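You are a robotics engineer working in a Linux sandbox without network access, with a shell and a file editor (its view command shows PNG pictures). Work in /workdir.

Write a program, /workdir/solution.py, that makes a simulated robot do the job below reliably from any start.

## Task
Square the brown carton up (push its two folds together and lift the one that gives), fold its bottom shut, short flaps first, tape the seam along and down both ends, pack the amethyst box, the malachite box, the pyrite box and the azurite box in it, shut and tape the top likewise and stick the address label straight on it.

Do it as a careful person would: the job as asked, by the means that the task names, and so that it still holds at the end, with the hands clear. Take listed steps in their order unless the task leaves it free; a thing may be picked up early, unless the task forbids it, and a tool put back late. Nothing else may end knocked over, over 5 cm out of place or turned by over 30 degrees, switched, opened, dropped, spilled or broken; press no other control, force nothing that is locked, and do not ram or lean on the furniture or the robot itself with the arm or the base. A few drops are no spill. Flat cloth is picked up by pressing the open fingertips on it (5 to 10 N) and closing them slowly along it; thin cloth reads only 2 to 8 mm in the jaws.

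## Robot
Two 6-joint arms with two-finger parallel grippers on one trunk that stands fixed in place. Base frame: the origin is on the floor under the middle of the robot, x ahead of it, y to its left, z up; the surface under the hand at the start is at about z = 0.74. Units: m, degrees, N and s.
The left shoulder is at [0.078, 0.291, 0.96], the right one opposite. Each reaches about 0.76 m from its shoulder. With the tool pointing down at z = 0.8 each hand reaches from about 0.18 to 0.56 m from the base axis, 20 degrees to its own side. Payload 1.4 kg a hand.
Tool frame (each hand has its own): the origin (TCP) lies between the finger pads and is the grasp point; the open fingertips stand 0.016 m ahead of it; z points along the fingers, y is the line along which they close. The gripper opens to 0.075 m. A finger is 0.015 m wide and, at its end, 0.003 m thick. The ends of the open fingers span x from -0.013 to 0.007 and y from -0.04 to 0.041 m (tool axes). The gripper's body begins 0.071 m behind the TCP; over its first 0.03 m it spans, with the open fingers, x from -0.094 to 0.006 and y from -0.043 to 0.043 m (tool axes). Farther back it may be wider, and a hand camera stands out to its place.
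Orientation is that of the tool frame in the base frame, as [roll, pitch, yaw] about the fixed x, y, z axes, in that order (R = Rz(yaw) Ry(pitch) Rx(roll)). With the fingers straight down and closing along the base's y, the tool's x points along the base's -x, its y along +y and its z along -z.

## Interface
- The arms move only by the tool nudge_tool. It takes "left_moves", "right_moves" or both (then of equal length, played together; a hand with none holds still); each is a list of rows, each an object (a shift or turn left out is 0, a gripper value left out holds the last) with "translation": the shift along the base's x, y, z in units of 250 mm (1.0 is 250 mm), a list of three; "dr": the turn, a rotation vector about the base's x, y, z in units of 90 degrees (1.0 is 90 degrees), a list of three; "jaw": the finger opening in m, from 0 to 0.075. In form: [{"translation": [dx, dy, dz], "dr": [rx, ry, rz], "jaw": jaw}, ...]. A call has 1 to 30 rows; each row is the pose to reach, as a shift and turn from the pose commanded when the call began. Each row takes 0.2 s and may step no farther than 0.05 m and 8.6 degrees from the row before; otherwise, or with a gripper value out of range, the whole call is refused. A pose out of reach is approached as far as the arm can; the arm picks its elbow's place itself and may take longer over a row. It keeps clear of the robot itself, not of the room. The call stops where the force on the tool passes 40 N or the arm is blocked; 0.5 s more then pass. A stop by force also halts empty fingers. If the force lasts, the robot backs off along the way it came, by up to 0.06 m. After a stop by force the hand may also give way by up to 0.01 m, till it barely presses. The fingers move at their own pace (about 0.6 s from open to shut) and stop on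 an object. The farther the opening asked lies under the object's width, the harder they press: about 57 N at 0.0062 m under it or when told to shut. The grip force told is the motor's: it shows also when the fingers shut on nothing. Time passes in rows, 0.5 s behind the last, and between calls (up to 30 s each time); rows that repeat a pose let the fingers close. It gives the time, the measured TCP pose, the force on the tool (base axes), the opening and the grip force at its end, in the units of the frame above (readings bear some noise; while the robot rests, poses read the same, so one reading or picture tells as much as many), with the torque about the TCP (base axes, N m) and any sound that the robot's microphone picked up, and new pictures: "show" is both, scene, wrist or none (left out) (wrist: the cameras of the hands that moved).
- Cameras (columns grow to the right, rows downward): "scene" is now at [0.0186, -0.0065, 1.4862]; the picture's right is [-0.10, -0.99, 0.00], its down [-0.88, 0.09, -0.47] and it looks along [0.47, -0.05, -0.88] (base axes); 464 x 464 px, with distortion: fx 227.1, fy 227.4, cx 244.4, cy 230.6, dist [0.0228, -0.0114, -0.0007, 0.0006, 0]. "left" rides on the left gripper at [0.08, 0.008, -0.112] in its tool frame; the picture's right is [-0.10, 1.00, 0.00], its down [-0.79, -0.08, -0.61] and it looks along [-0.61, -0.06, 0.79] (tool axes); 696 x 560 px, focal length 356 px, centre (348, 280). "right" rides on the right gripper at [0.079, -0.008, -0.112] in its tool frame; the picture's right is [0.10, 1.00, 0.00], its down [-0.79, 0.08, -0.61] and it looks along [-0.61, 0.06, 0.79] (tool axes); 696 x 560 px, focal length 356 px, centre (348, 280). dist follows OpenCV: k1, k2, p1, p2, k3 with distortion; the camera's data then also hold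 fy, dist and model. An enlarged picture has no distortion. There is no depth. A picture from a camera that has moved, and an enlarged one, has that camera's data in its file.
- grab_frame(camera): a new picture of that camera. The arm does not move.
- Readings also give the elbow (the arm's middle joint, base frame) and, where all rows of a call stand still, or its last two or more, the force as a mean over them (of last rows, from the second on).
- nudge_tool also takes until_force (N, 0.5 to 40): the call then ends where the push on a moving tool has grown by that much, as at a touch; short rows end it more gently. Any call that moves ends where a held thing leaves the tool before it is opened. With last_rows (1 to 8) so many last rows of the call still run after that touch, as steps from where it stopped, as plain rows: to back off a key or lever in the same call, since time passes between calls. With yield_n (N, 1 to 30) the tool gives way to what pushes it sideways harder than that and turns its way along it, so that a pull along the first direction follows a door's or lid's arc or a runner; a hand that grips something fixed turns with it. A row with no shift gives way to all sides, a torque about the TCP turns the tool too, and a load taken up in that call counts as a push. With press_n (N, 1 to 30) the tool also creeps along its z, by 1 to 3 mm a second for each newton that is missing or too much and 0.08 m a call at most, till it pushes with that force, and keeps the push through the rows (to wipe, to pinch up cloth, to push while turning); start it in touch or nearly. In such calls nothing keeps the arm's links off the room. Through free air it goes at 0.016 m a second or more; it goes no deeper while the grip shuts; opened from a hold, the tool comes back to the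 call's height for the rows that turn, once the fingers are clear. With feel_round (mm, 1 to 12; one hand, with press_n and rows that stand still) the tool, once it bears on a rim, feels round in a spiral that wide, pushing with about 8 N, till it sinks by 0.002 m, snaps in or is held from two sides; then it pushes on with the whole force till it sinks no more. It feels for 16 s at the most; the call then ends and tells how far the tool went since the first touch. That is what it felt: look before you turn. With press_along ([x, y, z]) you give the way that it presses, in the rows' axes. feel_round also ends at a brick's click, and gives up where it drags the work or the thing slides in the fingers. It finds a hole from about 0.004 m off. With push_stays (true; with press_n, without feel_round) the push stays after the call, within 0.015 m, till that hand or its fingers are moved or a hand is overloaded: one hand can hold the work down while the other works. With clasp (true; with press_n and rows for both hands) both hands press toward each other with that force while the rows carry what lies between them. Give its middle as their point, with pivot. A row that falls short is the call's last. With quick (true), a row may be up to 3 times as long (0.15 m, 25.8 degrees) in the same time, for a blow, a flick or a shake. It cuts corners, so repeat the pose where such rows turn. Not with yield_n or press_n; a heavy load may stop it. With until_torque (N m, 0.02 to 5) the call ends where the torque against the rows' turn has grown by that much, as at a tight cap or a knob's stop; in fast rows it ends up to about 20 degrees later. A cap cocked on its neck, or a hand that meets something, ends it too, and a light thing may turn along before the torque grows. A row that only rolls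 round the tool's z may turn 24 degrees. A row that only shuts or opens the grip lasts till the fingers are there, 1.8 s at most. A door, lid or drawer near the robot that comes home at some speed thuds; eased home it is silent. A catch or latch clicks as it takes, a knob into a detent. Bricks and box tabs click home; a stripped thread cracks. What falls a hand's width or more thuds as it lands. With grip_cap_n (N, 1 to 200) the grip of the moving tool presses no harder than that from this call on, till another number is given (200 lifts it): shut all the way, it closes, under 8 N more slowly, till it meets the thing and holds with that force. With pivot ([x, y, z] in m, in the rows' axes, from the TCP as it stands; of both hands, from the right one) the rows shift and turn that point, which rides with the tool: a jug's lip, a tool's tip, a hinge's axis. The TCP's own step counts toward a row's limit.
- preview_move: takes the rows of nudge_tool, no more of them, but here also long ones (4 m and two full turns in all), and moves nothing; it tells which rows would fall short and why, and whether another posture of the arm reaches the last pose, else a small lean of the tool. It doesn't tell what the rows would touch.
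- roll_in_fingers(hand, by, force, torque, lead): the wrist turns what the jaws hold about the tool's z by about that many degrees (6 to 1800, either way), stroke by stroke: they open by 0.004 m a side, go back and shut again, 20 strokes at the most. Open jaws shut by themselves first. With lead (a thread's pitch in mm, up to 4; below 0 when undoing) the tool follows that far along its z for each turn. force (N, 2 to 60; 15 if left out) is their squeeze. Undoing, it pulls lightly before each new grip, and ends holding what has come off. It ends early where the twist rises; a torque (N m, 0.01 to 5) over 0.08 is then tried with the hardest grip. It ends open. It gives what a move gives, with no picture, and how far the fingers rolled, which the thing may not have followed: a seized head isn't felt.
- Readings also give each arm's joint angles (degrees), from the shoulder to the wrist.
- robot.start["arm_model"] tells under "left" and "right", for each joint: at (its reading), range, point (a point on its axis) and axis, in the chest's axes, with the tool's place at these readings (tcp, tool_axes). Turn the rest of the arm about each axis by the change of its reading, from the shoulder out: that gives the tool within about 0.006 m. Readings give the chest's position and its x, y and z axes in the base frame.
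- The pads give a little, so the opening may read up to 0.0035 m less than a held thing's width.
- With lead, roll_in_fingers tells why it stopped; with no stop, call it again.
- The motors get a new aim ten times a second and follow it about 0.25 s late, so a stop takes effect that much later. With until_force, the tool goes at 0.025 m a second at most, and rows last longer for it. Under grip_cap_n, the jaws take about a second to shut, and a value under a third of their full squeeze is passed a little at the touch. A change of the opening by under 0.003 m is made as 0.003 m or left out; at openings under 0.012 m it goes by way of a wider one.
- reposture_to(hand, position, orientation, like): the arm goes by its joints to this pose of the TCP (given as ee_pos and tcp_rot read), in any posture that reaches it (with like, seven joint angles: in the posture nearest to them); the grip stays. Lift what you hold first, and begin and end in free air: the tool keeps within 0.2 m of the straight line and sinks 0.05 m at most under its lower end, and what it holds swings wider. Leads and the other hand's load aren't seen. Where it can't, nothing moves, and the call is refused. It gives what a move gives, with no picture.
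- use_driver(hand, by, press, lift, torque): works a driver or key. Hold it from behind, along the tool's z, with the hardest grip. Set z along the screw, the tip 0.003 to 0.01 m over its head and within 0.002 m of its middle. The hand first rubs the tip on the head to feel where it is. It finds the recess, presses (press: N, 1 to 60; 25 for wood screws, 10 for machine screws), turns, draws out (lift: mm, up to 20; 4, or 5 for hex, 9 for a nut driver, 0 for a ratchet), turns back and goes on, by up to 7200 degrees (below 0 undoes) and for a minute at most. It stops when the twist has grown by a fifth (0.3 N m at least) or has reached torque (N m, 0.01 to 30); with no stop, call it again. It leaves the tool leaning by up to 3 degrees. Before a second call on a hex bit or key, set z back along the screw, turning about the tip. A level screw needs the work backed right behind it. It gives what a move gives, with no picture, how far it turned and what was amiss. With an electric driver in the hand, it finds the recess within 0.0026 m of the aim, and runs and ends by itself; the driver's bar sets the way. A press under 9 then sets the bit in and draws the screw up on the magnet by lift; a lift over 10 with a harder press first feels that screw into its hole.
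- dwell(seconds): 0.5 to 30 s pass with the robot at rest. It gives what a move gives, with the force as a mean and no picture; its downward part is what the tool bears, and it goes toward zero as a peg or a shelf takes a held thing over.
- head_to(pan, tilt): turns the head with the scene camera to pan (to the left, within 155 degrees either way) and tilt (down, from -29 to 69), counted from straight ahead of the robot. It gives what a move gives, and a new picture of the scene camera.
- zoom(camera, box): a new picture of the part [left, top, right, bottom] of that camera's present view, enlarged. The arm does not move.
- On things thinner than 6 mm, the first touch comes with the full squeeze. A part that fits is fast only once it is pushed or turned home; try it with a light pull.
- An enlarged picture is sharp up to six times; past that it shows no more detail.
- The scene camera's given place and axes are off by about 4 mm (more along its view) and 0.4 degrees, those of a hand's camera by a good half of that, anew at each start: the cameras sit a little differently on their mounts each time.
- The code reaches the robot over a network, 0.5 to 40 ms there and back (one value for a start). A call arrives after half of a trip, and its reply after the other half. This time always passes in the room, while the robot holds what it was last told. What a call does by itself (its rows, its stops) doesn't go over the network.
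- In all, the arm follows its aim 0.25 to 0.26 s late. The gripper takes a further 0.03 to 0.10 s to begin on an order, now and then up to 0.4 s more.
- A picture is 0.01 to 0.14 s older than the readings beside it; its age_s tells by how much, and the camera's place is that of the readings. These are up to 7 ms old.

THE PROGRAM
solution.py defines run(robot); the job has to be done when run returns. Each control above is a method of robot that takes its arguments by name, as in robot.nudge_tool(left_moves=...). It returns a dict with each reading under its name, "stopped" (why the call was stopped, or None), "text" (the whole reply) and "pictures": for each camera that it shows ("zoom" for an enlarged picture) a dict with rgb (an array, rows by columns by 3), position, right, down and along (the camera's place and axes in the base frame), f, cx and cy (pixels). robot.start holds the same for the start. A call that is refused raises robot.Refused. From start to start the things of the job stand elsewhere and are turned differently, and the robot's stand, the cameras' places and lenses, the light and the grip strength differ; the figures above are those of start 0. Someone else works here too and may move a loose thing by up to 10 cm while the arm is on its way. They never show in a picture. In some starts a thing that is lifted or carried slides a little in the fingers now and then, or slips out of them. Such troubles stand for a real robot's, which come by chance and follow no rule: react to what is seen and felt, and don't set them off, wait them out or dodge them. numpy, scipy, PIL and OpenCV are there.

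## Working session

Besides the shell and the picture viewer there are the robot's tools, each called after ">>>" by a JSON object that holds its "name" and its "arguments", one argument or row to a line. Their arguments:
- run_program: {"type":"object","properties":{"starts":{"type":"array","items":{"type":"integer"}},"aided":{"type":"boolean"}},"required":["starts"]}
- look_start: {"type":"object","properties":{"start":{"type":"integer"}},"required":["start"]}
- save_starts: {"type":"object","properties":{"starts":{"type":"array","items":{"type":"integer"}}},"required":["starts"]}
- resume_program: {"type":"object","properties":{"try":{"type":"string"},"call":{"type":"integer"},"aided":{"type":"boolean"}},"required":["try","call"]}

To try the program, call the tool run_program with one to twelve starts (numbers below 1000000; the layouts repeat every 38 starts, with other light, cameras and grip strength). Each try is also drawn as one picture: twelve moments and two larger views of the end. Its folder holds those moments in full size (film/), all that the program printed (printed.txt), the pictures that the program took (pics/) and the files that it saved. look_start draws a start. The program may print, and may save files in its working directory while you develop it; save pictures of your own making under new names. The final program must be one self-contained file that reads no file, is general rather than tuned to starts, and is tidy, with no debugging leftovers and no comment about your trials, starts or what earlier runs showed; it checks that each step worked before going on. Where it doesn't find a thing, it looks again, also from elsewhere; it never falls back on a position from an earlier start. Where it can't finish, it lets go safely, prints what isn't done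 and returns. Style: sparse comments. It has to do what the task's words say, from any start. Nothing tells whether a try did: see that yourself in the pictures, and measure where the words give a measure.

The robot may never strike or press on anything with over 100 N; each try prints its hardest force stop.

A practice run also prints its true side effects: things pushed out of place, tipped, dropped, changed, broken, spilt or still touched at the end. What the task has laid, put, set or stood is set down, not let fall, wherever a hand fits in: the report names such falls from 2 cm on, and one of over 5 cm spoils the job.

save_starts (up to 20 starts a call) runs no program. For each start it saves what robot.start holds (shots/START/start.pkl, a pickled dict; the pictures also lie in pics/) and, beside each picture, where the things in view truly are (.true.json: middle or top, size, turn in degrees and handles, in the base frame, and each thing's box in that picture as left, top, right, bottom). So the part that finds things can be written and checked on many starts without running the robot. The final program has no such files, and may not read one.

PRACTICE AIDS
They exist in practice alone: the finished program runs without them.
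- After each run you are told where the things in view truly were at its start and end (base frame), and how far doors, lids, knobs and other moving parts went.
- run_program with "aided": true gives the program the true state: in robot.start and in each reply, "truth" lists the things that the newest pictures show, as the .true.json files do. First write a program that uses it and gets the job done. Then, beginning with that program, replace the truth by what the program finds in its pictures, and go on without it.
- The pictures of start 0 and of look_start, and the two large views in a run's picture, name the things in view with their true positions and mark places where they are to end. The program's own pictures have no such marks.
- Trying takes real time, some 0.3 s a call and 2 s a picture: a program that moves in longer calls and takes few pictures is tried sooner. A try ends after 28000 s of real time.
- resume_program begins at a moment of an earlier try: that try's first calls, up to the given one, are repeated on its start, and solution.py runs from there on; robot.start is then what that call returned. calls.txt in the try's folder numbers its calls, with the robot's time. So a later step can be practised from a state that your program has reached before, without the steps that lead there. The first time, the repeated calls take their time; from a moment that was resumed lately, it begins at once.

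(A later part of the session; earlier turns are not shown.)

```bash
cd /workdir && cat src/c_things.py src/e_job.py src/z_run.py src/zz_dev.py
```

```text
# ------------------------------------------------------------------ things

LENGTH, WIDTH, WALL, FLAP, CARD = 0.213, 0.143, 0.096, 0.07, 0.004
BOX = vec(0.062, 0.046, 0.034)
LABEL, LABEL_Z = vec(0.114, 0.076, 0.001), 0.815
GUN_Z = 0.769
ROLL, ROLLER, HANDLE = vec(0.037, 0.0075, 0), vec(0.142, -0.051, 0), vec(-0.093, -0.017, 0)
ROLLER_RADIUS = 0.0115
NEAR, RIGHT, FAR, LEFT = range(4)
UNFOLDED, SHUT = (0, 0, 0, 0), (90, 90, 90, 90)


@dataclass(frozen=True, eq=False)
class Thing:
    """Something that lies on the table; parts() are cuboids about its middle, x along its yaw."""
    centre: np.ndarray
    yaw: float

    @property
    def ahead(self):
        return heading(self.yaw)

    @property
    def right(self):
        return heading(self.yaw - 90)

    def place(self, local):
        return self.centre + np.asarray(local) @ rot(UP, self.yaw).T

    def blocks(self):
        return [(self.place(c), half, rot(UP, self.yaw) @ R) for c, half, R in self.bulk()]

    def bulk(self):
        return self.parts()

    def marks(self):
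        return []

    def differs(self, other, shift, turn):
        return apart(self.centre, other.centre) > shift or abs(wrap(self.yaw - other.yaw)) > turn


def rectangle(x, y, z):
    corners = [vec(x, y, z), vec(-x, y, z), vec(-x, -y, z), vec(x, -y, z)]
    return list(zip(corners, corners[1:] + corners[:1]))


def circle(centre, radius):
    points = [centre + heading(a) * radius for a in range(0, 361, 15)]
    return list(zip(points, points[1:]))


class Box(Thing):
    def parts(self):
        return [block(UP * (TABLE + BOX[2] / 2), BOX, 0)]

    def marks(self):
        return rectangle(0.026, 0.0145, TABLE + BOX[2])


class Label(Thing):
    """The label on its feeder; it overhangs at its back end."""

    def parts(self):
        return [block(UP * LABEL_Z, LABEL, 0)]

    def bulk(self):
        return self.parts() + [block((0.026, 0, TABLE + 0.0375), (0.118, 0.12, 0.075), 0)]


class Gun(Thing):
    def parts(self):
        return [block(HANDLE + UP * GUN_Z, (0.12, 0.022, 0.026), 0)]

    def marks(self):
        return circle(ROLL + UP * 0.794, 0.055) + circle(ROLL + UP * 0.795, 0.036)

    def bulk(self):
        roll = [block(ROLL + UP * GUN_Z, (0.112, 0.047, 0.058), a) for a in (0, 45, 90, 135)]
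        return self.parts() + roll + [block((0.125, -0.025, GUN_Z), (0.08, 0.08, 0.058), 0)]


@dataclass(frozen=True, eq=False)
class Carton(Thing):
    """Flat or lying, its open ends point along its yaw; standing, its long walls face that way.

    turned: its bottom is the far or lower end. skew: how far it is out of square. flaps: the angles of the upper ones.
    front: -1 where its front wall is the near or lower one, else 1.
    """
    stance: str = 'flat'
    turned: bool = False
    skew: float = 0.0
    flaps: tuple = UNFOLDED
    front: int = -1

    @property
    def hinge(self):
        return {'bottom up': 0.907, 'upright': 0.839}[self.stance]

    @property
    def middle(self):
        return level(self.centre, TABLE + (CARD + WIDTH * cos(self.skew)) / 2 if self.stance == 'lying' else self.hinge - 0.0485)

    def at(self, right=0.0, ahead=0.0, up=0.0):
        """A point counted from the middle between the hinges of the upper long flaps."""
        return self.place((ahead, -right, self.hinge + up))

    def parts(self):
        if self.stance == 'flat':
            return [block(UP * (TABLE + 0.0055), (WALL + 2 * FLAP, 0.353, 0.011), 0)]
        axis, across = (EX, -UP) if self.stance == 'lying' else (UP, EX)
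        across = (across * cos(self.skew) + EY * sin(self.skew)) * WIDTH / 2
        corners = [UP * self.middle[2] + across * a + EY * b * LENGTH / 2 for a, b in ((-1, 1), (-1, -1), (1, -1), (1, 1))]
        return tube(corners, axis, self.flaps, SHUT if self.stance == 'upright' else UNFOLDED)

    def marks(self):
        if self.stance != 'flat':
            return []
        y, z = -0.035 if self.turned else 0.035, TABLE + 0.011
        return [(vec(x * 0.05, y + d, z), vec(x * 0.114, y + d, z)) for x in (1, -1) for d in (0.003, -0.003)]

    def bulk(self):
        corners = np.array([c + R @ (half * s) for c, half, R in self.parts() for s in CORNERS])
        low, high = corners.min(axis=0), corners.max(axis=0)
        return [block((low + high) / 2, high - low, 0)]


CORNERS = np.array(list(itertools.product((1.0, -1.0), repeat=3)))


def tube(corners, axis, upper, lower):
    """The four walls between these corners, each followed by its two flaps at the given angles."""
    parts = []
    for k in range(4):
        p, q = corners[k], corners[(k + 1) % 4]
        along, middle, half = unit(q - p), (p + q) / 2, np.linalg.norm(q - p) / 2
        inward = np.cross(axis, along)
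        inward = inward * np.sign(inward @ (np.mean(corners, axis=0) - middle))
        reach = 0.0485 if k % 2 == 0 else 0.0445
        parts.append((middle, vec(half, CARD / 2, WALL / 2), np.column_stack([along, inward, axis])))
        for out, angle in ((axis, upper[k]), (-axis, lower[k])):
            way = out * cos(angle) + inward * sin(angle)
            parts.append((middle + out * reach + way * FLAP / 2, vec(half - 0.003, CARD / 2, FLAP / 2),
                          np.column_stack([along, np.cross(way, along), way])))
    return parts


# --------------------------------------------------------------------- job

BOXES = ('amethyst', 'malachite', 'pyrite', 'azurite')
HEAD = (-10, 58)


class Job:
    """What is known of the things, and the ways to look at them."""

    def __init__(self, robot):
        self.robot, self.bot = robot, Bot(robot)
        self.camera = self.carton = self.label = self.gun = self.gun_home = self.gun_grip = self.spot = None
        self.boxes, self.packed = {}, []
        self.former, self.labelled = None, False
        self.table_from = 0.0
        self.attempt = 0

    def blocks(self, *but):
        things = [self.carton, self.label, self.gun, *self.boxes.values()]
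        return [k for thing in things if thing is not None and thing not in but for k in thing.blocks()]

    def travel(self, goal, *but, pace=0.04):
        self.bot.travel(goal, self.blocks(*but), pace)

    def park(self, *hands):
        self.travel({h: (*links(h, PARK)[4:], None) for h in hands or HANDS})

    def turn_head(self, pan, tilt):
        self.camera = Picture(self.bot.note(self.robot.head_to(pan=pan, tilt=tilt))['pictures']['scene'])

    def shade(self):
        middles, radii = [], []
        for h in HANDS:
            pose = self.bot.read(h)
            shoulder, elbow = links(h, joints(h, *pose)[0])[:2]
            hand = self.bot.balls(h, pose)
            middles += [hand[0], np.linspace(shoulder, elbow, 7), np.linspace(elbow, hand[0][-7], 4)]
            radii += [hand[1] + 0.005, np.full(7, 0.062), np.linspace(0.075, 0.045, 4)]
        return np.vstack(middles), np.concatenate(radii)

    def look(self, P, span):
        """An enlarged picture by the head's camera of so many metres round a point."""
        half = int(np.clip(self.camera.scale(P) * span / 2, 39, 230))
        u, v = (int(np.clip(c, half, 464 - half)) for c in self.camera.pixel(P))
        reply = self.bot.note(self.robot.zoom(camera='scene', box=[u - half, v - half, u + half, v + half]))
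        return Picture(reply['pictures']['zoom'], self.shade())

    def look_from(self, hand):
        data = dict(self.bot.note(self.robot.grab_frame(camera=hand))['pictures'][hand])
        data['position'] = vec(*data['position']) - self.bot.offset[hand]
        fingers = np.vstack([hand_balls(self.bot.width(hand))[7:], *self.bot.load[hand]])
        p, R = self.bot.read(hand)
        return Picture(data, (p - self.bot.offset[hand] + fingers[:, :3] @ R.T, fingers[:, 3]))

    def search(self, finders):
        """Runs each finder on views of the table till it has its thing; then from other poses of the head."""
        found = {}
        for head in (HEAD, (15, 52), (-35, 52)):
            if head != HEAD:
                self.turn_head(*head)
            views = ((0.46, 0.22), (0.45, -0.15), (0.47, -0.5)) if head == HEAD else ((0.3, 0.35), (0.6, 0.2), (0.6, -0.3), (0.3, -0.3))
            pics = [self.look((x, y, TABLE), 0.6) for x, y in views]
            for name, finder in finders.items():
                found[name] = found.get(name) or finder(pics)
            if all(found.values()):
                break
        if head != HEAD:
            self.turn_head(*HEAD)
        missing = [name for name, thing in found.items() if thing is None]
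        if missing:
            raise Trouble('not found: ' + ', '.join(missing))
        return found

    def find(self, name, finder, last, span):
        """Looks for a thing where it was, then with the arms out of the way, then all over the table."""
        thing = finder([self.look(level(last.centre, 0.77), span)])
        if thing is None:
            self.park()
            thing = finder([self.look(level(last.centre, 0.77), span + 0.2)]) or self.search({name: finder})[name]
        return thing

    def see_carton(self, wide=False, **state):
        guess = replace(self.carton, **state)
        pic = self.look(level(guess.centre, 0.85), 0.55 if wide else 0.42)
        carton, score = fit_carton(pic, guess, wide)
        if score < 0.35 and not wide:
            return self.see_carton(wide=True, **state)
        if score < 0.35:
            raise Trouble('the carton is not as expected')
        self.carton, self.former = carton, None
        return pic

    def expect(self, carton):
        self.former, self.carton = self.carton, carton

    def recognise(self):
        """Finds the carton either as it is meant to be by now, or as it was before."""
        guesses = [self.carton] + [self.former] * (self.former is not None)
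        pic = self.look(level(self.carton.centre, 0.85), 0.55)
        carton, score = fit_carton(pic, self.carton, False)
        if score < 0.43:
            carton, score = max(((carton, score), *(fit_carton(pic, guess, True) for guess in guesses)), key=lambda t: t[1])
        if score < 0.35:
            raise Trouble('the carton is not as expected')
        self.carton, self.former = carton, None

    def boxes_stay(self):
        """Whether the boxes on the table still lie where they did, as far as they can be seen."""
        if not self.boxes:
            return True
        pic = self.look(level(np.mean([box.centre for box in self.boxes.values()], axis=0), 0.77), 0.6)
        return all(shows_box(pic, name, box, self.carton.blocks() + self.label.blocks()) for name, box in self.boxes.items())

    def look_round(self):
        """With the arms out of the way, finds all that lies on the table."""
        self.park()
        finders = {name: lambda pics, name=name: find_box(pics, name) for name in BOXES if name not in self.packed}
        found = self.search({**finders, 'tape gun': find_gun, **({} if self.labelled else {'label': find_label})})
        self.boxes = {name: found[name] for name in finders}
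        self.gun, self.label = found['tape gun'], found.get('label', self.label)
        if self.carton is None:
            self.carton = self.search({'carton': find_flat})['carton']
        if self.carton.stance == 'flat':
            self.carton = self.find('carton', find_flat, self.carton, 0.6)

    def hover(self, goal, height):
        """Brings the hands over a goal that depends on the carton, and looks till both agree."""
        for _ in range(3):
            before = self.carton
            self.travel({h: raised(pose, height) for h, pose in goal().items()})
            self.bot.settle(*goal())
            self.see_carton()
            if not before.differs(self.carton, 0.02, 10):
                return
        raise Trouble('the carton does not stay put')


def survey(job):
    job.bot.travel({h: (*links(h, PARK)[4:], None) for h in HANDS}, [block((0.55, 0, TABLE), (0.7, 1.4, 0.2), 0)])
    job.turn_head(*HEAD)
    job.look_round()
    job.gun_home = job.gun
    # What lies on the table tells how near its front edge comes at least.
    job.table_from = min(c[0] - np.abs(R[0]) @ half for c, half, R in job.blocks(job.label))
    job.spot = work_spot(job)


def calibrate(job):
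    """Shows the fingertips to the head's camera, which tells how its view lies to each arm's readings."""
    bot, offsets = job.bot, {h: [] for h in HANDS}
    for x, y in ((0.0, 0.05), (0.03, 0.09), (-0.02, 0.07), (0.04, 0.04)):
        job.travel({h: bot.pose(h, job.spot + vec(x, y * s - 0.03, 0.815), down(0, 0, -35 * s), 0) for h, s in SIDE.items()})
        bot.settle(*HANDS)
        pic = job.look((bot.point('left') + bot.point('right')) / 2, 0.3)
        for h in HANDS:
            seen = find_tip(pic, bot.point(h), bot.read(h)[1])
            if seen is not None:
                offsets[h].append(level(bot.point(h) - seen))
        if all(len(found) >= 2 for found in offsets.values()):
            break
    if not all(offsets.values()):
        raise Trouble('the fingertips are not to be seen')
    bot.offset = {h: bot.offset[h] + np.median(found, axis=0) for h, found in offsets.items()}


def distance(P, thing):
    return gap(level(P, TABLE + 0.006)[None], 0, [(c, half + UP, R) for c, half, R in thing.blocks()])


def work_spot(job):
    """Where the carton can stand and turn, within reach of both arms and with few boxes in the way."""
    def cost(P):
        return (sum(distance(P, box) < 0.15 for box in job.boxes.values()) + 5 * abs(P[0] - 0.37) + 2 * abs(P[1] + 0.07)
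                + 100 * max(0, apart(P, (0.06, 0.3)) - 0.52) + 300 * max(0, job.table_from + 0.06 - P[0])
                + 300 * max(0, 0.16 - distance(P, job.label)) + 100 * max(0, 0.15 - distance(P, job.gun)))
    return min((vec(x, y, 0) for x in np.arange(0.34, 0.475, 0.01) for y in np.arange(-0.17, 0.005, 0.01)), key=cost)


STEPS = (survey, calibrate, square_up, stand_up, fold_shut, tape_end, turn_round, tape_end, turn_upright, pack,
         fold_shut, tape_end, turn_round, tape_end, return_gun, stick_label)


def run(robot):
    job = Job(robot)
    for step in STEPS:
        step(job)


import pickle, glob, builtins, traceback, os
np.set_printoptions(precision=3, suppress=True, linewidth=200)
def log(*a):
    with open('log.txt', 'a') as f: builtins.print(*a, file=f)
print = log
KNOWN = {}
def truth(b):
    d = {t['name'].replace('brown carton', 'C'): t for t in b.now.get('truth') or []}; KNOWN.update(d); return d
def tcarton(d):
    for a, c in (('C', 'C back wall'), ('C left wall', 'C right wall'), ('C left top flap', 'C right top flap'), ('C left bottom flap', 'C right bottom flap'), ('C front top flap', 'C back top flap'), ('C front bottom flap', 'C back bottom flap')):
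        if a in d and c in d: k = 'pivot' if 'flap' in a else 'centre'; return (vec(*d[a][k]) + vec(*d[c][k])) / 2
def tstate(b):
    d = truth(b); m = tcarton(d); s = '' if m is None else 'C' + mm(m)
    if 'C' in d: s += f" y{d['C']['yaw']:.0f} t{d['C']['tilt']}"
    g = lambda n: f"{d[n]['now']:.0f}" if n in d else '?'
    s += ' W' + g('C left wall')
    for e in ('bottom', 'top'): s += f' {e[0].upper()}' + '/'.join(g(f'C {w} {e} flap') for w in ('left', 'right', 'front', 'back'))
    return s
def inside(b):
    d = truth(b)
    if 'C inside' not in KNOWN: return '?'
    c = KNOWN['C inside']; P = vec(*c.get('centre', c.get('top'))); yaw = wrap(c['yaw'] - 90, 180)
    return ' '.join(f"{n[:3]}{mm((rot(UP, -yaw) @ (vec(*d[n + ' box']['centre']) - level(P))) * vec(1, -1, 1))}y{wrap(d[n + ' box']['yaw'] - yaw, 180):.0f}" for n in BOXES if n + ' box' in d and apart(d[n + ' box']['centre'], P) < 0.12)
def mm(v): return '[' + ' '.join(f'{x*1000:.0f}' for x in v) + ']'
def caller():
    return '<'.join(f.name for f in traceback.extract_stack()[::-1] if f.name[0] not in '<_' and f.name not in ('caller', 'go', 'play', 'run', 'look', 'attempt'))[:48]
def rollpos(b):
    if JOB.gun_grip is not WORKING: return ''
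    c = JOB.carton; d = b.point('right', WORKING.in_hand(ROLLER)) - c.at(); return 'R' + mm((d @ c.right, d @ c.ahead, d[2]))
_play = Bot.play
def _p(self, paths, **o):
    for h, path in paths.items():
        w = min(path, key=lambda p: room(h, p))
        if room(h, w) < 1.5: log('   !! reach', caller(), h, round(room(h, w)), np.round(joints(h, w[0], w[1])[0]))
    try: _play(self, paths, **o)
    finally:
        with open('moves.txt', 'a') as f: builtins.print(f"{self.now['t']:.0f}", caller()[:30], *[f"{h[0]}{mm(self.point(h))} e{mm(self.read(h)[0]-self.aim[h][0])} w{self.width(h)*1000:.0f}" for h in paths], rollpos(self), tstate(self), self.now.pop('sound', ''), file=f)
Bot.play = _p
_Pic = Picture.__init__
def _pi(self, data, shade=None): _Pic(self, data, shade); self.data = data
Picture.__init__ = _pi
SHOTS = []
def _keep(job, pic, kind):
    os.makedirs('looks', exist_ok=True); b = job.bot
    n = f"looks/{b.now['t']:07.1f}_{len(SHOTS):03d}.pkl"; SHOTS.append(n)
    pickle.dump(dict(data=pic.data, shade=pic.shade, who=caller(), kind=kind, now={k: v for k, v in b.now.items() if k not in ('pictures', 'text')},
                     offset={h: v.copy() for h, v in b.offset.items()}, things=freeze(dict(carton=job.carton, gun=job.gun, label=job.label, **job.boxes))), open(n, 'wb'))
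    return pic
def freeze(o):
    if isinstance(o, Thing): return ('THING', type(o).__name__, dict(o.__dict__))
    if isinstance(o, Picture): return ('PIC', o.data)
    if isinstance(o, dict): return {k: freeze(v) for k, v in o.items()}
    return o
def thaw(o):
    if isinstance(o, tuple) and len(o) and isinstance(o[0], str) and o[0] == 'THING': return globals()[o[1]](**o[2])
    if isinstance(o, tuple) and len(o) and isinstance(o[0], str) and o[0] == 'PIC': return Picture(o[1])
    if isinstance(o, dict): return {k: thaw(v) for k, v in o.items()}
    return o
_look, _lookf, _see = Job.look, Job.look_from, Job.see_carton
Job.look = lambda self, *a: _keep(self, _look(self, *a), 'scene')
Job.look_from = lambda self, h: _keep(self, _lookf(self, h), h)
_fc = fit_carton
def fit_carton(pic, guess, wide):
    r, sc = _fc(pic, guess, wide); b = JOB.bot; m = tcarton(truth(b))
    e = '' if r is None or m is None else mm((r.centre + KNOWN.get('cam', 0) - m)[:2])
    log(f"  {b.now['t']:.0f} see {caller()[11:].replace('see_carton<', '')[:26]}", r and f'{r.stance[:2]}{mm(r.centre[:2])} y{r.yaw:.0f} s{r.skew:.0f}', f'sc{sc:.2f} err{e}', tstate(b))
    return r, sc
def _key(b): return (round(b.now['t'], 1), *b.now['left_ee_pos'], *b.now['right_ee_pos'])
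def run(robot):
    global JOB
    job = JOB = Job(robot); b = job.bot; first = 0
    if b.now['t'] > 1:
        for fn in sorted(glob.glob('/workdir/runs/*/ck_*.pkl'))[::-1]:
            ck = pickle.load(open(fn, 'rb'))
            if abs(ck['key'][0] - b.now['t']) < 0.35 and np.allclose(ck['key'][1:], _key(b)[1:], atol=0.0012):
                job.__dict__.update(thaw(ck['job'])); b.__dict__.update(ck['bot']); KNOWN.update(ck['known']); first = ck['i']; log('resumed', fn); break
        else: log('NO CHECKPOINT'); return
    for i, step in enumerate(STEPS):
        if i < first: continue
        pickle.dump(dict(key=_key(b), i=i, known=KNOWN, job=freeze({k: v for k, v in job.__dict__.items() if k not in ('robot', 'bot')}),
                         bot={k: v for k, v in b.__dict__.items() if k not in ('robot', 'now')}), open(f'ck_{i:02d}.pkl', 'wb'))
        if i >= LAST: break
        log(f"== {i} {step.__name__} t={b.now['t']}")
        try: DO(job, step)
        except Exception as e:
            log('FAILED', repr(e) if isinstance(e, Trouble) else traceback.format_exc()[-900:]); log(tstate(b)); job.look((0.42, -0.1, 0.8), 0.8); return
        if i == 0 and b.now.get('truth'):
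            d = truth(b); es = [vec(*d[n + ' box']['centre']) - k.centre for n, k in job.boxes.items() if n + ' box' in d]
            KNOWN['cam'] = level(np.mean(es, axis=0)) if es else np.zeros(3)
            if CHEAT:
                for h in HANDS: b.offset[h] = KNOWN['cam'].copy()
            log('  cam', mm(KNOWN['cam'][:2]), 'flat', mm(job.carton.centre[:2]), round(job.carton.yaw), job.carton.turned, 'spot', mm(job.spot[:2]), 'edge', round(job.table_from, 2), 'gun', mm(job.gun.centre[:2]), round(job.gun.yaw))
        if step is calibrate: log('  offsets', *[mm(b.offset[h]) for h in HANDS])
    log('end', b.now['t'], tstate(b))
def DO(job, step):
    for job.attempt in range(4):
        try: return step(job)
        except Trouble as e:
            log('  TROUBLE', e)
            if step is not square_up or job.attempt == 3: raise
            job.bot.go({h: job.bot.shifted(h, UP * 0.05) for h in HANDS}); job.look_round()
LAST = 99; CHEAT = False
```

```bash
cd /workdir && cat src/f_open.py
```

```text
# ------------------------------------------------------ opening the carton

class Folds:
    """Fingertips at both folds of the flat carton.

    It only gives to a push between its two layers. At the fold that stays, closed tips on the table meet that
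    height; at the other, the hand leans with its fingers a little apart, one on the table and one at the fold.
    """
    JAW = 0.012

    def __init__(self, bot, carton, along, lean=26):
        self.bot, self.carton, self.along, self.lean = bot, carton, along, lean
        self.stay, self.lift = ('right', 'left') if carton.turned else ('left', 'right')
        self.side = SIDE[self.stay]
        self.across = carton.right * self.side
        self.foot = carton.place((along, 0, TABLE)) - self.across * 0.175
        self.at = {self.stay: vec(-0.003, -0.003 * self.side, 0.016), self.lift: vec(-0.003, (self.JAW / 2 + 0.003) * self.side, 0.016)}
        self.floor = {self.stay: 0.003, self.lift: 0.008}

    def points(self, angle, out=0.0):
        fold = self.foot + self.across * (0.21 + 0.14 * cos(angle) + out) + UP * 0.14 * sin(angle)
        return {self.stay: self.foot - self.across * out + UP * self.floor[self.stay], self.lift: fold + UP * self.floor[self.lift]}

    def pose(self, hand, P, side, force):
        return self.bot.pose(hand, P, down(self.carton.yaw, 0, -side * SIDE[hand]), self.JAW * (hand == self.lift), self.at[hand], force)

    def goal(self, angle, force=0.0, out=0.0, up=0.0, bear=0.0):
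        P = self.points(angle, out)
        push = unit(P[self.stay] - P[self.lift]) * force - UP * bear * 0.6 * (angle == 0)
        return {self.stay: self.pose(self.stay, P[self.stay] + UP * up, np.interp(angle, (30, 80), (26, 34)), self.across * force - UP * bear),
                self.lift: self.pose(self.lift, P[self.lift] + UP * up, self.lean, push)}

    def corner(self, angle, force, up=0.0):
        """The lifting hand alone, bearing down on its fold once that is past square."""
        push = -(UP + self.across * 0.35 * (angle < 125)) * force
        return {self.lift: self.pose(self.lift, self.points(angle)[self.lift] + UP * up, np.interp(angle, (92, 125), (self.lean, 12)), push)}

    def span(self):
        return np.linalg.norm(self.bot.point('left', self.at['left']) - self.bot.point('right', self.at['right']))

    def balls(self):
        balls = [self.bot.balls(h, pose) for h, pose in self.goal(0, out=0.02).items()]
        return np.vstack([m for m, _ in balls]), np.concatenate([r for _, r in balls])

    def reach(self):
        goals = (self.goal(0, up=0.04), self.goal(10, 20), self.goal(92, 4), self.corner(120, 6), self.corner(138, 6))
        return min(room(h, pose) for goal in goals for h, pose in goal.items())


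def between(a, b, t):
    return replace(a, centre=a.centre + (b.centre - a.centre) * t, yaw=a.yaw + (b.yaw - a.yaw) * t)


def opened(flat):
    return replace(flat, centre=flat.centre + flat.right * (0.07 if flat.turned else -0.07), stance='lying')


def plan_folds(job):
    """Where the flat is best opened, and the balls that fill the room which this takes."""
    bot, flat, fixed = job.bot, job.carton, job.blocks(job.carton, *job.boxes.values())
    side = -1 if flat.turned else 1
    ideal = job.spot + vec(0.02, -0.03 - 0.07 * side, 0)
    rim = dots(rectangle(0.118, 0.177, TABLE + 0.005), 0.025)[0]
    leaning = np.array([(x, (0.18 + d) * side, TABLE + d) for x in np.linspace(-0.118, 0.118, 9) for d in (0.015, 0.033, 0.055, 0.075)])

    def rate(there, along):
        folds = Folds(bot, there, along)
        clasp = Clasp(opened(there).middle + there.ahead * -0.026 * side, there.yaw, -22 if side > 0 else 6).goal(bot, out=0.025, up=0.03)
        card = np.vstack([between(flat, there, t).place(rim) for t in (0.35, 0.7, 1)] + [there.place(leaning)])
        middles, radii = folds.balls()
        balls = np.vstack([middles, card]), np.r_[radii, np.full(len(card), -0.006)]
        reach = min(folds.reach(), *(room(h, pose) + 4 for h, pose in clasp.items()))
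        cost = (sum(gap(*balls, box.blocks()) < 0.012 for box in job.boxes.values())
                + 300 * max(0, 0.016 - gap(*balls, fixed)) + 0.3 * max(0, 10 - reach)
                + 100 * max(0, job.table_from + 0.07 - min(there.centre[0], folds.foot[0] + 0.045))
                + 4 * apart(there.centre, ideal) + 0.01 * abs(there.yaw) + 3 * abs(along) + 0.4 * (there is not flat))
        return cost, folds, balls
    places = [flat] + [replace(flat, centre=ideal + vec(x, y, 0), yaw=yaw) for x in np.arange(-0.08, 0.061, 0.02)
                       for y in np.arange(-0.1, 0.101, 0.02) for yaw in (-12, 0, 12)]
    return min((rate(there, along) for there in places for along in (-0.035, 0)), key=lambda r: r[0])[1:]


def on_flat(bot, flat, force=np.zeros(3), up=0.0):
    """Closed fingertips on top of the flat carton."""
    goal = {}
    for h, s in SIDE.items():
        P = flat.place((-0.03, 0.075 * s, TABLE + 0.013 + up))
        more = np.clip((apart(P, (0.06, 0.3 * s)) - 0.45) * 8, 0, 1)
        goal[h] = bot.pose(h, P, down(0, 8 + 12 * more, -(22 + 6 * more) * s), 0, vec(0, 0, 0.016), force)
    return goal


def slide_flat(job, there):
    bot, flat = job.bot, job.carton
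    job.travel(on_flat(bot, flat, up=0.03))
    bot.settle(*HANDS)
    press = -UP * 4
    drag = press + (there.centre - flat.centre) / max(apart(there.centre, flat.centre), 0.02) * 3.5
    bot.go(on_flat(bot, flat), on_flat(bot, flat, press), step=0.008)
    bot.go(*[on_flat(bot, between(flat, there, t), drag) for t in np.linspace(0, 1, 5)], step=0.01)
    bot.go(on_flat(bot, there, press / 2), on_flat(bot, there), on_flat(bot, there, up=0.04), step=0.01)
    job.carton = there


def come_to_folds(job):
    """Makes room, slides the flat to its place and brings the hands over its folds."""
    for _ in range(4):
        folds, balls = plan_folds(job)
        if clear_boxes(job, balls):
            continue
        for _ in range(3):
            if job.carton.differs(folds.carton, 0.009, 4):
                slide_flat(job, folds.carton)
            job.travel(folds.goal(0, out=0.02, up=0.06))
            job.bot.settle(*HANDS)
            job.carton, score = fit(job.look(level(job.carton.centre, 0.76), 0.55), job.carton, 0.04, 10)
            if score < 0.42 or not job.carton.differs(folds.carton, 0.011, 5):
                break
        if score >= 0.42 and job.boxes_stay():
            return Folds(job.bot, job.carton, folds.along, (26, 24, 28, 22, 27)[job.attempt % 5])
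        job.look_round()
    raise Trouble('there is no room to open the carton')


def push_open(job):
    bot, folds = job.bot, come_to_folds(job)
    stay, lift = folds.stay, folds.lift

    def give_up(why, *angles):
        bot.go(*[folds.goal(a, 6, bear=2) for a in angles], folds.goal(0), folds.goal(0, out=0.015), step=0.012)
        raise Trouble(why)
    bot.go(folds.goal(0, out=0.02, up=0.012), hold=1)
    bot.go(folds.goal(0, out=0.02, up=-0.008), step=0.007)
    felt = {h: bot.point(h, folds.at[h])[2] - TABLE for h in HANDS}
    if any(felt[h] > folds.floor[h] + 0.007 + 0.002 * job.attempt for h in HANDS):
        raise Trouble('something lies under the fingers')
    folds.floor = felt
    bot.go(folds.goal(0, 2, bear=2.5), folds.goal(0, 5, bear=3), folds.goal(0, 8, bear=5), step=0.008)
    flat = folds.span()
    for angle, force, bear in ((5, 14, 5), (6, 20 + min(job.attempt, 3), 5), (16, 17, 4), (30, 12, 3), (45, 8, 2)):
        if folds.span() < 0.312 - 0.0005 * angle:
            give_up('a finger slipped off its fold')
        bot.go(folds.goal(angle, force, bear=bear), step=0.012, turn=4)
    if flat - folds.span() < 0.012:
        give_up('the carton did not open', 30, 15, 0)
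    bot.go(*[folds.goal(angle, force, bear=2) for angle, force in ((60, 6), (75, 5), (92, 4))], step=0.012, turn=4)
    job.expect(opened(job.carton))

    # Leaned well past square for a while, the creases spring back to square.
    corner = folds.corner
    bot.go(corner(94, 9), step=0.01, hold=2)
    bot.go({stay: folds.goal(92, out=0.012)[stay]}, {stay: folds.goal(92, out=0.025, up=0.05)[stay]})
    job.park(stay)
    bot.go(corner(105, 8), corner(120, 6), corner(132, 6), corner(138, 6), step=0.012)
    bot.wait(10)
    bot.go(corner(125, 3), corner(110, 0, 0.002), corner(95, 0, 0.004), corner(85, 0, 0.008), corner(80, 0, 0.05), step=0.012)


def square_up(job):
    if job.carton.stance == 'flat':
        push_open(job)
    job.park()
    job.see_carton()


@dataclass(frozen=True, eq=False)
class Clasp:
    """Closed fingertips on both end walls.

    pitch turns the hands about the line between them. The right one is set off by askew and the left one
    against it, so that their push shears the carton.
    """
    point: np.ndarray
    yaw: float
    pitch: float = 0.0
    askew: tuple = (0, 0, 0)

    def goal(self, bot, force=0.0, out=0.0, up=0.0, bear=0.0):
        goal, turn = {}, rot(UP, self.yaw)
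        for h, s in SIDE.items():
            P = self.point + turn @ (EY * (LENGTH / 2 + 0.0025 + out) - self.askew) * s + UP * up
            goal[h] = bot.pose(h, P, turn @ rot(EY, self.pitch) @ down(0, 0, -32 * s), 0, vec(0, -0.003 * s, 0.015),
                               turn @ EY * -s * force + UP * bear)
        return goal


def take_by_ends(job, grip, force, **how):
    """Clasps the carton at a point that is counted from its middle."""
    def clasp():
        return Clasp(job.carton.middle + rot(UP, job.carton.yaw) @ grip, job.carton.yaw, **how)
    bot = job.bot
    job.hover(lambda: clasp().goal(bot, out=0.025), 0.03)
    bot.go(clasp().goal(bot, out=0.02))
    bot.settle(*HANDS)
    bot.go(clasp().goal(bot), clasp().goal(bot, force), step=0.008)
    return clasp()


def let_go(bot, clasp):
    bot.go(clasp.goal(bot), clasp.goal(bot, out=0.025), step=0.01)
    bot.go(clasp.goal(bot, out=0.035, up=0.03))


def lay_down(job):
    """Tips the standing carton ahead on to its far wall.

    The wrists turn just as fast as it rises on its edge, so it is all one whether it turns with them or swings between
    the fingertips.
    """
    bot, force = job.bot, 3.5
    there = replace(job.carton, centre=job.spot + EX * 0.025, yaw=0, skew=0, stance='lying', turned=False,
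                    front=-job.carton.front)
    grip = vec(-0.028, 0, -0.007 if job.carton.flaps[NEAR] > 45 else 0.004)
    end = there.middle + rot(EY, 90) @ grip
    edge = level(there.middle - EX * (WALL / 2 + FLAP), TABLE)

    def arc(angle):
        return edge + rot(EY, angle - 90) @ (end - edge)

    def utmost(point, yaw, pitches):
        fine = [p for p in pitches if min(room(h, pose) for h, pose in Clasp(point, yaw, p).goal(bot, out=0.03, up=0.03).items()) > 4]
        return fine[0] if fine else pitches[-1]
    first = utmost(job.carton.middle + rot(UP, job.carton.yaw) @ grip, job.carton.yaw, np.arange(-39, -10, 3))
    turn = min(57, utmost(end, 0, np.arange(21, 0, -3)) - first)
    start = take_by_ends(job, grip, force, pitch=first)
    job.expect(there)
    print('   tip', first, turn, tstate(bot))
    rise = [Clasp(level(start.point + (arc(46) - start.point) * t, arc(min(turn * t, 42))[2] + 0.01), start.yaw * (1 - t), first + turn * t)
            for t in np.linspace(0, 1, 9)[1:]]
    bot.go(*[clasp.goal(bot, force, bear=0.25) for clasp in rise], step=0.008, turn=4)
    roll = [Clasp(P, 0, first + turn) for P in (arc(46), arc(58), arc(72) - UP * 0.003, end + UP * 0.018, end - vec(0.025, 0, 0.003))]
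    for clasp in roll:
        bot.go(clasp.goal(bot, force, bear=-0.5), step=0.008)
    let_go(bot, roll[-1])
    job.recognise()
    if job.carton.stance != 'lying':
        raise Trouble('the carton did not tip over')


def raise_up(job, **state):
    """Stands the lying carton on its far end, holding it by the upper flap at its near end."""
    bot, there = job.bot, replace(job.carton, centre=job.spot, yaw=0, skew=0, **state)
    lead = 22

    def hold(angle, slant, up=0.0, back=0.0, jaw=None):
        t, start = angle / 90, job.carton.middle
        turn = rot(UP, job.carton.yaw * (1 - t))
        height = TABLE + (there.middle[2] - TABLE) * sin(angle) + (WIDTH + CARD) / 2 * cos(angle) + up
        P = level(start + (there.middle - start) * t, height) + turn @ rot(EY, angle) @ vec(-0.095 - back, -0.01, WIDTH / 2)
        return {'left': bot.pose('left', P, turn @ rot(EY, max(angle, lead)) @ frame(heading(slant - 90), UP), jaw)}
    slant = max(range(30, 51, 5), key=lambda s: min(15 + s / 20, *(room('left', hold(a, s, back=0.045)['left']) for a in (0, 90))))
    job.hover(lambda: hold(0, slant, back=0.055, jaw=0.05), 0.01)
    bot.go(hold(0, slant, 0.004, 0.04))
    bot.settle('left')
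    bot.go(hold(0, slant, 0.004), step=0.01)
    bot.settle('left')
    bot.grip('left', 0, rows=7, grip_cap_n=9)
    way = [hold(a, slant, 0.004 + 0.012 * sin(2 * a)) for a in range(5, 86, 5)]
    down_and_off = hold(90, slant, 0.008), hold(90, slant, -0.004), hold(90, slant, -0.004, jaw=0.03), hold(90, slant, back=0.05)
    job.expect(there)
    bot.go(*way[:5], step=0.008, turn=4, hold=2)
    if not 0.0005 < bot.grip('left', 0, grip_cap_n=30) < 0.008:
        raise Trouble('the flap is not in the fingers')
    bot.go(*way[5:], step=0.008, turn=4)
    bot.go(*down_and_off[:2], step=0.005, hold=1)
    bot.go(down_and_off[2], hold=3)
    bot.go(down_and_off[3], step=0.012)
    job.recognise()
    if job.carton.stance == 'lying':
        raise Trouble('the carton does not stand')


def stand_up(job):
    """A carton that lay with its bottom away from the robot needs two more quarter turns."""
    while job.carton.stance == 'lying' or job.carton.turned:
        if job.carton.stance == 'lying':
            raise_up(job, stance='bottom up')
        else:
            lay_down(job)
    straighten(job)


def turn_upright(job):
    if job.carton.stance == 'bottom up':
        straighten(job)
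        lay_down(job)
    if job.carton.stance == 'lying':
        raise_up(job, stance='upright', flaps=UNFOLDED)


def straighten(job, yaw=0.0, within=7.0):
    """Slides the standing carton back to the work spot, and square, where it has drifted."""
    for _ in range(3):
        skew = job.carton.skew
        if not job.carton.differs(Thing(job.spot, yaw), 0.018, within) and -5 < skew < 12:
            return
        askew = EX * (0.018 if skew < -3 else 0.005 * (job.carton.stance == 'bottom up' and skew < 6))
        take_by_ends(job, np.zeros(3), 3, pitch=-14, askew=askew)
        job.carton = replace(job.carton, centre=job.spot, yaw=yaw, skew=0)
        there = Clasp(job.carton.middle, yaw, -14, askew)
        job.bot.go(there.goal(job.bot, 3), step=0.01, turn=3)
        let_go(job.bot, there)
        job.see_carton()


def cheeks(bot, M, yaw, force=0.0, out=0.0):
    """Closed fingertips on both long walls, for any yaw from 0 to -180."""
    def through(*values):
        return np.interp(-yaw, (0, 90, 180), values)
    more = max(0, M[0] - 0.39) * 250
    axes = {'left': down(through(0, -10, 0), through(33, 18, 25 + more), through(-33, -35, -47)),
            'right': down(0, through(5 + more, 10, 33), 33)}
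    return {h: bot.pose(h, M - heading(yaw) * SIDE[h] * (WIDTH / 2 + 0.008 + out) - UP * 0.018, axes[h], 0,
                        force=heading(yaw) * SIDE[h] * force) for h in HANDS}


def turn_round(job):
    """Turns the shut carton end for end."""
    bot = job.bot
    job.hover(lambda: cheeks(bot, job.carton.at(), job.carton.yaw, out=0.025), 0.045)
    M, yaw = job.carton.at(), job.carton.yaw
    there = level(job.spot, M[2])
    bot.go(cheeks(bot, M, yaw, out=0.025))
    bot.settle(*HANDS)
    bot.go(cheeks(bot, M, yaw), cheeks(bot, M, yaw, 3), step=0.012)
    bot.go(*[cheeks(bot, M + (there - M) * t, yaw + (-190 - yaw) * t, 3) for t in np.linspace(0, 1, 30)[1:]], turn=7)
    free = cheeks(bot, there, -190, out=0.02)
    bot.go(free, {h: raised(pose, 0.045) for h, pose in free.items()}, step=0.015)
    job.carton = replace(job.carton, centre=job.spot, yaw=10, front=-job.carton.front)
    job.park()
    job.see_carton(wide=True)
    straighten(job)
```

```bash
cd /workdir && cat src/g_flaps.py src/h_boxes.py
```

```text
# ------------------------------------------------------------------- flaps

def short_flaps(bot, carton, angle, force):
    """The inner fingertip of each open hand on its short flap."""
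    goal, reach = {}, np.interp(angle, (30, 80), (0.056, 0.046))
    for h in HANDS:
        s = SIDE[h]
        inward = carton.right * s
        way, push = inward * sin(angle) + UP * cos(angle), inward * cos(angle) - UP * sin(angle)
        R = down(carton.yaw, 14, -s * np.interp(angle, (30, 110), (24, 4)))
        goal[h] = bot.pose(h, carton.at(-s * LENGTH / 2, -0.022, -0.004) + way * reach - push * 0.006, R, 0.075,
                           vec(-0.003, -s * 0.039, 0.013), push * force)
    return goal


def fold_short_flaps(job):
    """Folds both in and nips each to its wall for a while, which sets the crease so far that they stay down."""
    bot = job.bot
    job.hover(lambda: short_flaps(bot, job.carton, -25, 0), 0.03)
    carton = job.carton

    def nip(depth, jaw, force):
        return {h: bot.pose(h, carton.at(-SIDE[h] * 0.102, -0.022, -depth), down(carton.yaw, 14, -4 * SIDE[h]), jaw, force=-UP * force)
                for h in HANDS}
    bot.go(short_flaps(bot, carton, -20, 0))
    bot.settle(*HANDS)
    bot.go(*[short_flaps(bot, carton, a, f) for a, f in ((-5, 0), (5, 2), (20, 3.5), (40, 4), (60, 4.5), (80, 4.5), (100, 4), (125, 4))], step=0.01)
    for jaw in (0.055, 0.03, 0.014):
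        bot.go(nip(0.036, jaw, 2), hold=2, grip_cap_n=12)
    bot.wait(12)
    bot.go(nip(0.03, 0.075, 1), hold=3)
    bot.go(*[short_flaps(bot, carton, a, 0) for a in (110, 90, 70)], step=0.008)
    bot.go({h: bot.shifted(h, UP * 0.06) for h in HANDS})
    job.carton = replace(carton, flaps=(0, 98, 0, 98))


@dataclass(frozen=True)
class Pinch:
    """A hand's hold on the side edge of a long flap: near is 1 for the near flap, -1 for the far one.

    slant: how steeply the fingers come down along the upright flap. flip: which of them is inside.
    """
    hand: str
    near: int
    slant: float
    flip: int

    def pose(self, bot, carton, angle, back=0.0, jaw=None, lead=0.0):
        """lead rolls the hand farther than the flap."""
        s, inward = SIDE[self.hand], carton.ahead * self.near
        way, led = (inward * sin(a) + UP * cos(a) for a in (angle, angle + lead))
        R = frame(carton.right * s * cos(self.slant) - led * sin(self.slant), np.cross(led, carton.right) * self.flip)
        return bot.pose(self.hand, carton.at(-s * 0.084, -self.near * WIDTH / 2) + way * 0.05 - R[:, 2] * back, R, jaw)

    def margin(self, bot, carton, blocks):
        poses = [self.pose(bot, carton, angle, back, 0.04, lead) for angle, back, lead in ((0, 0.05, 10), (0, 0, 10), (45, 0.05, 0), (78, 0, 8))]
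        reach = min(room(self.hand, pose) for pose in poses)
        return reach if reach < 0 else min(reach, 1000 * min(gap(*bot.balls(self.hand, pose), blocks) for pose in poses))


def best_pinches(job, carton):
    """A pinch for each hand, and the least margin of the two."""
    blocks, plans = job.blocks(job.carton) + [TABLE_TOP], []
    for near in (1, -1):
        rated = [max(((pinch.margin(job.bot, carton, blocks) - pinch.slant / 30, pinch) for pinch in
                      (Pinch(h, near * s, slant, flip) for slant in range(0, 51, 5) for flip in (1, -1))), key=lambda r: r[0])
                 for h, s in SIDE.items()]
        plans.append((min(margin for margin, _ in rated), [pinch for _, pinch in rated]))
    return max(plans, key=lambda plan: plan[0])


def fold_long_flaps(job):
    """Rolls both in with the wrists and holds them, which leaves them half shut."""
    bot = job.bot
    margin, pinches = best_pinches(job, job.carton)
    if margin < 4:
        straighten(job, max(range(-20, 21, 5), key=lambda yaw: best_pinches(job, replace(job.carton, centre=job.spot, yaw=yaw))[0]), 3)
        margin, pinches = best_pinches(job, job.carton)
    print('   pinch', round(margin, 1), pinches)

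    def goal(*where, **how):
        return {pinch.hand: pinch.pose(bot, job.carton, *where, **how) for pinch in pinches}
    job.hover(lambda: goal(0, 0.05, 0.04, 10), 0)
    bot.go(goal(0, 0.035, lead=10))
    bot.settle(*HANDS)
    bot.go(goal(0, lead=10), step=0.01)
    bot.settle(*HANDS)
    bot.go(goal(0, jaw=0.0015, lead=10), hold=6, grip_cap_n=200)
    for angle in (10, 30, 50, 65, 78):
        bot.go(goal(angle - 5, lead=8), goal(angle, lead=8), step=0.008, turn=4)
    bot.wait(15)
    bot.go(goal(65), goal(55), goal(45), step=0.008, turn=4)
    bot.go(goal(45, jaw=0.02), hold=3)
    bot.go(goal(45, 0.05), step=0.012)
    job.carton = replace(job.carton, flaps=(45, 98, 45, 98))


def fold_shut(job):
    straighten(job)
    for fold in (fold_short_flaps, fold_long_flaps):
        fold(job)
        job.park()
        job.see_carton()


# ------------------------------------------------------------------- boxes

GRIP_AT = vec(0, 0, 0.008)
GRIP_Z = TABLE + BOX[2] - 0.006


@dataclass(frozen=True)
class Grip:
    """A way to take a box; turn is counted from fingers that close across its width."""
    hand: str
    turn: float
    lean: float = 0.0
    side: float = 0.0

    @property
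    def span(self):
        return BOX[1] if self.turn % 180 == 0 else BOX[0]

    def pose(self, bot, box, back=0.0, jaw=None, force=None):
        R = down(box.yaw + self.turn, self.lean, self.side)
        return bot.pose(self.hand, box.place(UP * GRIP_Z) - unit(R[:, 2] - UP) * back, R, jaw, GRIP_AT, force)

    def margin(self, bot, box, blocks):
        """Above 0 where the hand can reach the box so and keeps clear of the blocks."""
        poses = [self.pose(bot, box, back, min(self.span + 0.022, 0.075)) for back in (0, 0.055)]
        reach = min(room(self.hand, pose) for pose in poses)
        if reach < 0:
            return reach - 100
        return min(reach - 5, 1000 * min(gap(*bot.balls(self.hand, pose), blocks) for pose in poses) - 6)

    def merit(self, bot, box, blocks):
        return min(self.margin(bot, box, blocks), 4) - abs(self.lean) / 15 - abs(self.side) / 8 - (self.hand == 'right') - (self.span > 0.05)


PACKING_GRIPS = [Grip('left', turn, lean) for turn in (0, 180) for lean in (0, 8, -8)]
OTHER_GRIPS = [Grip(hand, turn, lean, side) for hand in HANDS for turn in (0, 180, 90, -90)
               for lean in (0, 15, -15, 30, -30, 42) for side in (0, 12, -12, 22, -22)]


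def take_box(job, name, grips):
    """Lifts a box, with the hand's own camera for the last of the way; gives the grip."""
    bot = job.bot
    for _ in range(3):
        box = job.boxes[name]
        grip = max(grips, key=lambda g: g.merit(bot, box, job.blocks(box)))
        hand, jaw = grip.hand, min(grip.span + 0.022, 0.075)
        if grip.margin(bot, box, job.blocks(box)) < -12:
            raise Trouble(f'the {name} box cannot be reached')
        job.park(*(h for h in HANDS if h != hand))
        job.travel({hand: grip.pose(bot, box, 0.055, jaw)})
        bot.settle(hand)
        pic = job.look_from(hand)
        seen, score = fit(pic, box, 0.022, 12, 0.012)
        if score > 0.55 and shows_box(pic, name, seen):
            break
        job.look_round()
    else:
        raise Trouble(f'the {name} box does not stay put')
    bot.go({hand: grip.pose(bot, seen, 0.028, jaw)})
    bot.settle(hand)
    bot.go({hand: grip.pose(bot, seen, 0, jaw)}, step=0.01)
    bot.settle(hand)
    bot.grip(hand, 0, rows=7, grip_cap_n=12)
    if abs(bot.width(hand) - grip.span) > 0.007:
        bot.grip(hand, jaw)
        raise Trouble(f'the {name} box is not in the fingers')
    R = grip.pose(bot, seen)[1]
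    corners = np.array([(x, y, z) for x in (-0.02, 0.02) for y in (-0.011, 0.011) for z in (-0.013, -0.003)])
    bot.load[hand] = (np.column_stack([corners @ rot(UP, seen.yaw).T @ R + GRIP_AT, np.full(8, 0.014)]),)
    del job.boxes[name]
    bot.go({hand: grip.pose(bot, seen, 0.055)}, step=0.012)
    return grip


def check_held(job, grip):
    if abs(job.bot.width(grip.hand) - grip.span) > 0.007:
        raise Trouble('a box slipped from the fingers')


def plan_move(job, name, balls):
    """A place for a box where it is out of the way and easy to take, and a grip that brings it there."""
    bot, box = job.bot, job.boxes[name]
    near, crowded = job.blocks(box), job.blocks(box) + room_for_work(job)
    pic = job.look((0.4, 0.2, TABLE), 0.7)
    plain = cv2.blur(((np.abs(pic.light) < 0.55) & (np.abs(pic.yellow - 0.35) < 0.2)).astype(np.float32), (3, 3))
    patch = np.array([(x, y, TABLE) for x in np.linspace(-0.04, 0.04, 7) for y in np.linspace(-0.04, 0.04, 7)])

    def cost(trial):
        nearest = min(distance(trial.centre, other) for other in (job.label, job.gun, *job.boxes.values()) if other is not box)
        if trial.centre[0] < job.table_from + 0.03 or nearest < 0.055 or distance(trial.centre, job.carton) < 0.04:
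            return np.inf
        seen = trial.place(patch)[pic.shows(trial.place(patch), job.blocks())]
        return (apart(trial.centre, (0.36, 0.2)) + 2 * max(0, 0.085 - nearest) + in_the_way(job, trial, balls, crowded, 0.008)
                + (1 - pic.sample(plain, seen).mean() if len(seen) > 20 else 0.2))
    places = [Box(vec(x, y, 0), yaw) for x in np.arange(0.22, 0.55, 0.025) for y in np.arange(-0.05, 0.43, 0.025) for yaw in (0, -45)]
    places = sorted(((cost(trial), trial) for trial in places), key=lambda rated: rated[0])
    plans = []
    for grip in sorted(OTHER_GRIPS, key=lambda g: -g.merit(bot, box, near))[:8]:
        fits = ((price, there) for price, trial in places if price < np.inf
                for there in (trial, replace(trial, yaw=trial.yaw + 180)) if grip.margin(bot, there, near) > 0)
        price, there = next(fits, (np.inf, None))
        plans.append((price - 0.05 * grip.merit(bot, box, near), there, grip))
    price, there, grip = min(plans, key=lambda plan: plan[0])
    if there is None:
        raise Trouble(f'there is no free place for the {name} box')
    return there, grip


def room_for_work(job):
    return Carton(job.spot, 0, 'upright').blocks()


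def in_the_way(job, box, balls, blocks, spare=0.0):
    return (gap(*balls, box.blocks()) < 0.012 + spare or distance(job.spot, box) < 0.145 + spare
            or max(grip.margin(job.bot, box, blocks) for grip in PACKING_GRIPS) < spare * 400)


def move_box(job, name, there, grip):
    bot, hand = job.bot, grip.hand
    take_box(job, name, [grip])
    job.travel({hand: grip.pose(bot, there, 0.055)}, pace=0.025)
    check_held(job, grip)
    bot.go({hand: grip.pose(bot, there, 0.012)}, {hand: grip.pose(bot, there, 0, force=-UP * 3)}, step=0.008)
    bot.load[hand] = ()
    bot.grip(hand, min(grip.span + 0.02, 0.075))
    bot.go({hand: grip.pose(bot, there, 0.06)}, step=0.015)
    job.boxes[name] = there


def clear_boxes(job, balls=(np.zeros((1, 3)), 0.0)):
    """Moves the boxes that lie in the way, or where they could not be taken for packing; tells whether there were any."""
    moved = False
    for name in sorted(job.boxes, key=lambda n: apart(job.boxes[n].centre, (0.06, 0.3))):
        if in_the_way(job, job.boxes[name], balls, job.label.blocks() + room_for_work(job)):
            job.park()
            move_box(job, name, *plan_move(job, name, balls))
            moved = True
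    if moved:
        job.look_round()
    return moved


PACKING_YAW = 30
# Row, and how far to the right a box goes down and is let go: the second of a row slides up to the first.
# So all keep to the middle, where the short flaps don't reach.
SLOTS = ((-1, 0.022, 0.022), (-1, -0.05, -0.028), (1, 0.022, 0.022), (1, -0.05, -0.028))


def stow_pose(bot, grip, carton, row, right, outward, height):
    """The left hand with its camera outside the nearer long wall, leaning only as far as its reach asks."""
    P = carton.at(right, outward * row, height - carton.hinge)
    for side in range(0, 29, 2):
        pose = bot.pose('left', P, rot(carton.ahead, -side) @ down(carton.yaw - 90 * (1 + row), grip.lean), None, GRIP_AT)
        if room('left', pose) > 6:
            break
    return {'left': pose}


def stow(job, grip, row, first, last):
    bot = job.bot
    rest, over = GRIP_Z + 0.008, (-0.015, 0.012, 0.96)

    def path(carton, *points):
        return [stow_pose(bot, grip, carton, row, *point) for point in points]

    def rise(carton, right):
        bot.go(*path(carton, (right, 0.037, 0.81), (right, 0.035, 0.85), (right / 2, 0.022, 0.895), over), step=0.015)
    for _ in range(3):
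        job.travel(path(job.carton, over)[0], pace=0.025)
        bot.settle('left')
        check_held(job, grip)
        seen, score = fit_rim(job.look_from('left'), job.carton)
        print('   stow', round(score, 2), mm(rot(UP, -seen.yaw) @ (seen.centre - job.carton.centre)), round(seen.yaw - job.carton.yaw))
        if score > 0.28:
            bot.go(*path(seen, (first / 2, 0.012, 0.925), (first, 0.022, 0.895), (first, 0.036, 0.855)), step=0.015)
            bot.settle('left')
            bot.go(*path(seen, (first, 0.038, 0.82), (first, 0.037, rest + 0.013)), step=0.008, hold=1)
            print('   at', mm(rot(UP, -seen.yaw) @ (bot.point('left', GRIP_AT) - seen.centre)))
            if bot.point('left', GRIP_AT)[2] - seen.centre[2] < rest + 0.026:
                break
            rise(seen, first)
        job.park('left')
        job.see_carton()
    else:
        raise Trouble('a box does not go into the carton')
    bot.go(*path(seen, (last, 0.036, rest + 0.013), (last, 0.036, rest - 0.003)), step=0.006)
    print('   at', mm(rot(UP, -seen.yaw) @ (bot.point('left', GRIP_AT) - seen.centre)))
    check_held(job, grip)
    bot.load['left'] = ()
    bot.grip('left', BOX[1] + 0.007, rows=5)
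    rise(seen, last)
    job.look_from('left')
    print('   in', inside(bot))


def pack(job):
    straighten(job, PACKING_YAW)
    job.look_round()
    while job.boxes:
        margins = {name: max(grip.margin(job.bot, box, job.blocks(box)) for grip in PACKING_GRIPS) for name, box in job.boxes.items()}
        name = max(margins, key=margins.get)
        if margins[name] < -3 and clear_boxes(job):
            continue
        stow(job, take_box(job, name, PACKING_GRIPS), *SLOTS[len(job.packed)])
        job.packed.append(name)
        job.park()
        job.see_carton()
```

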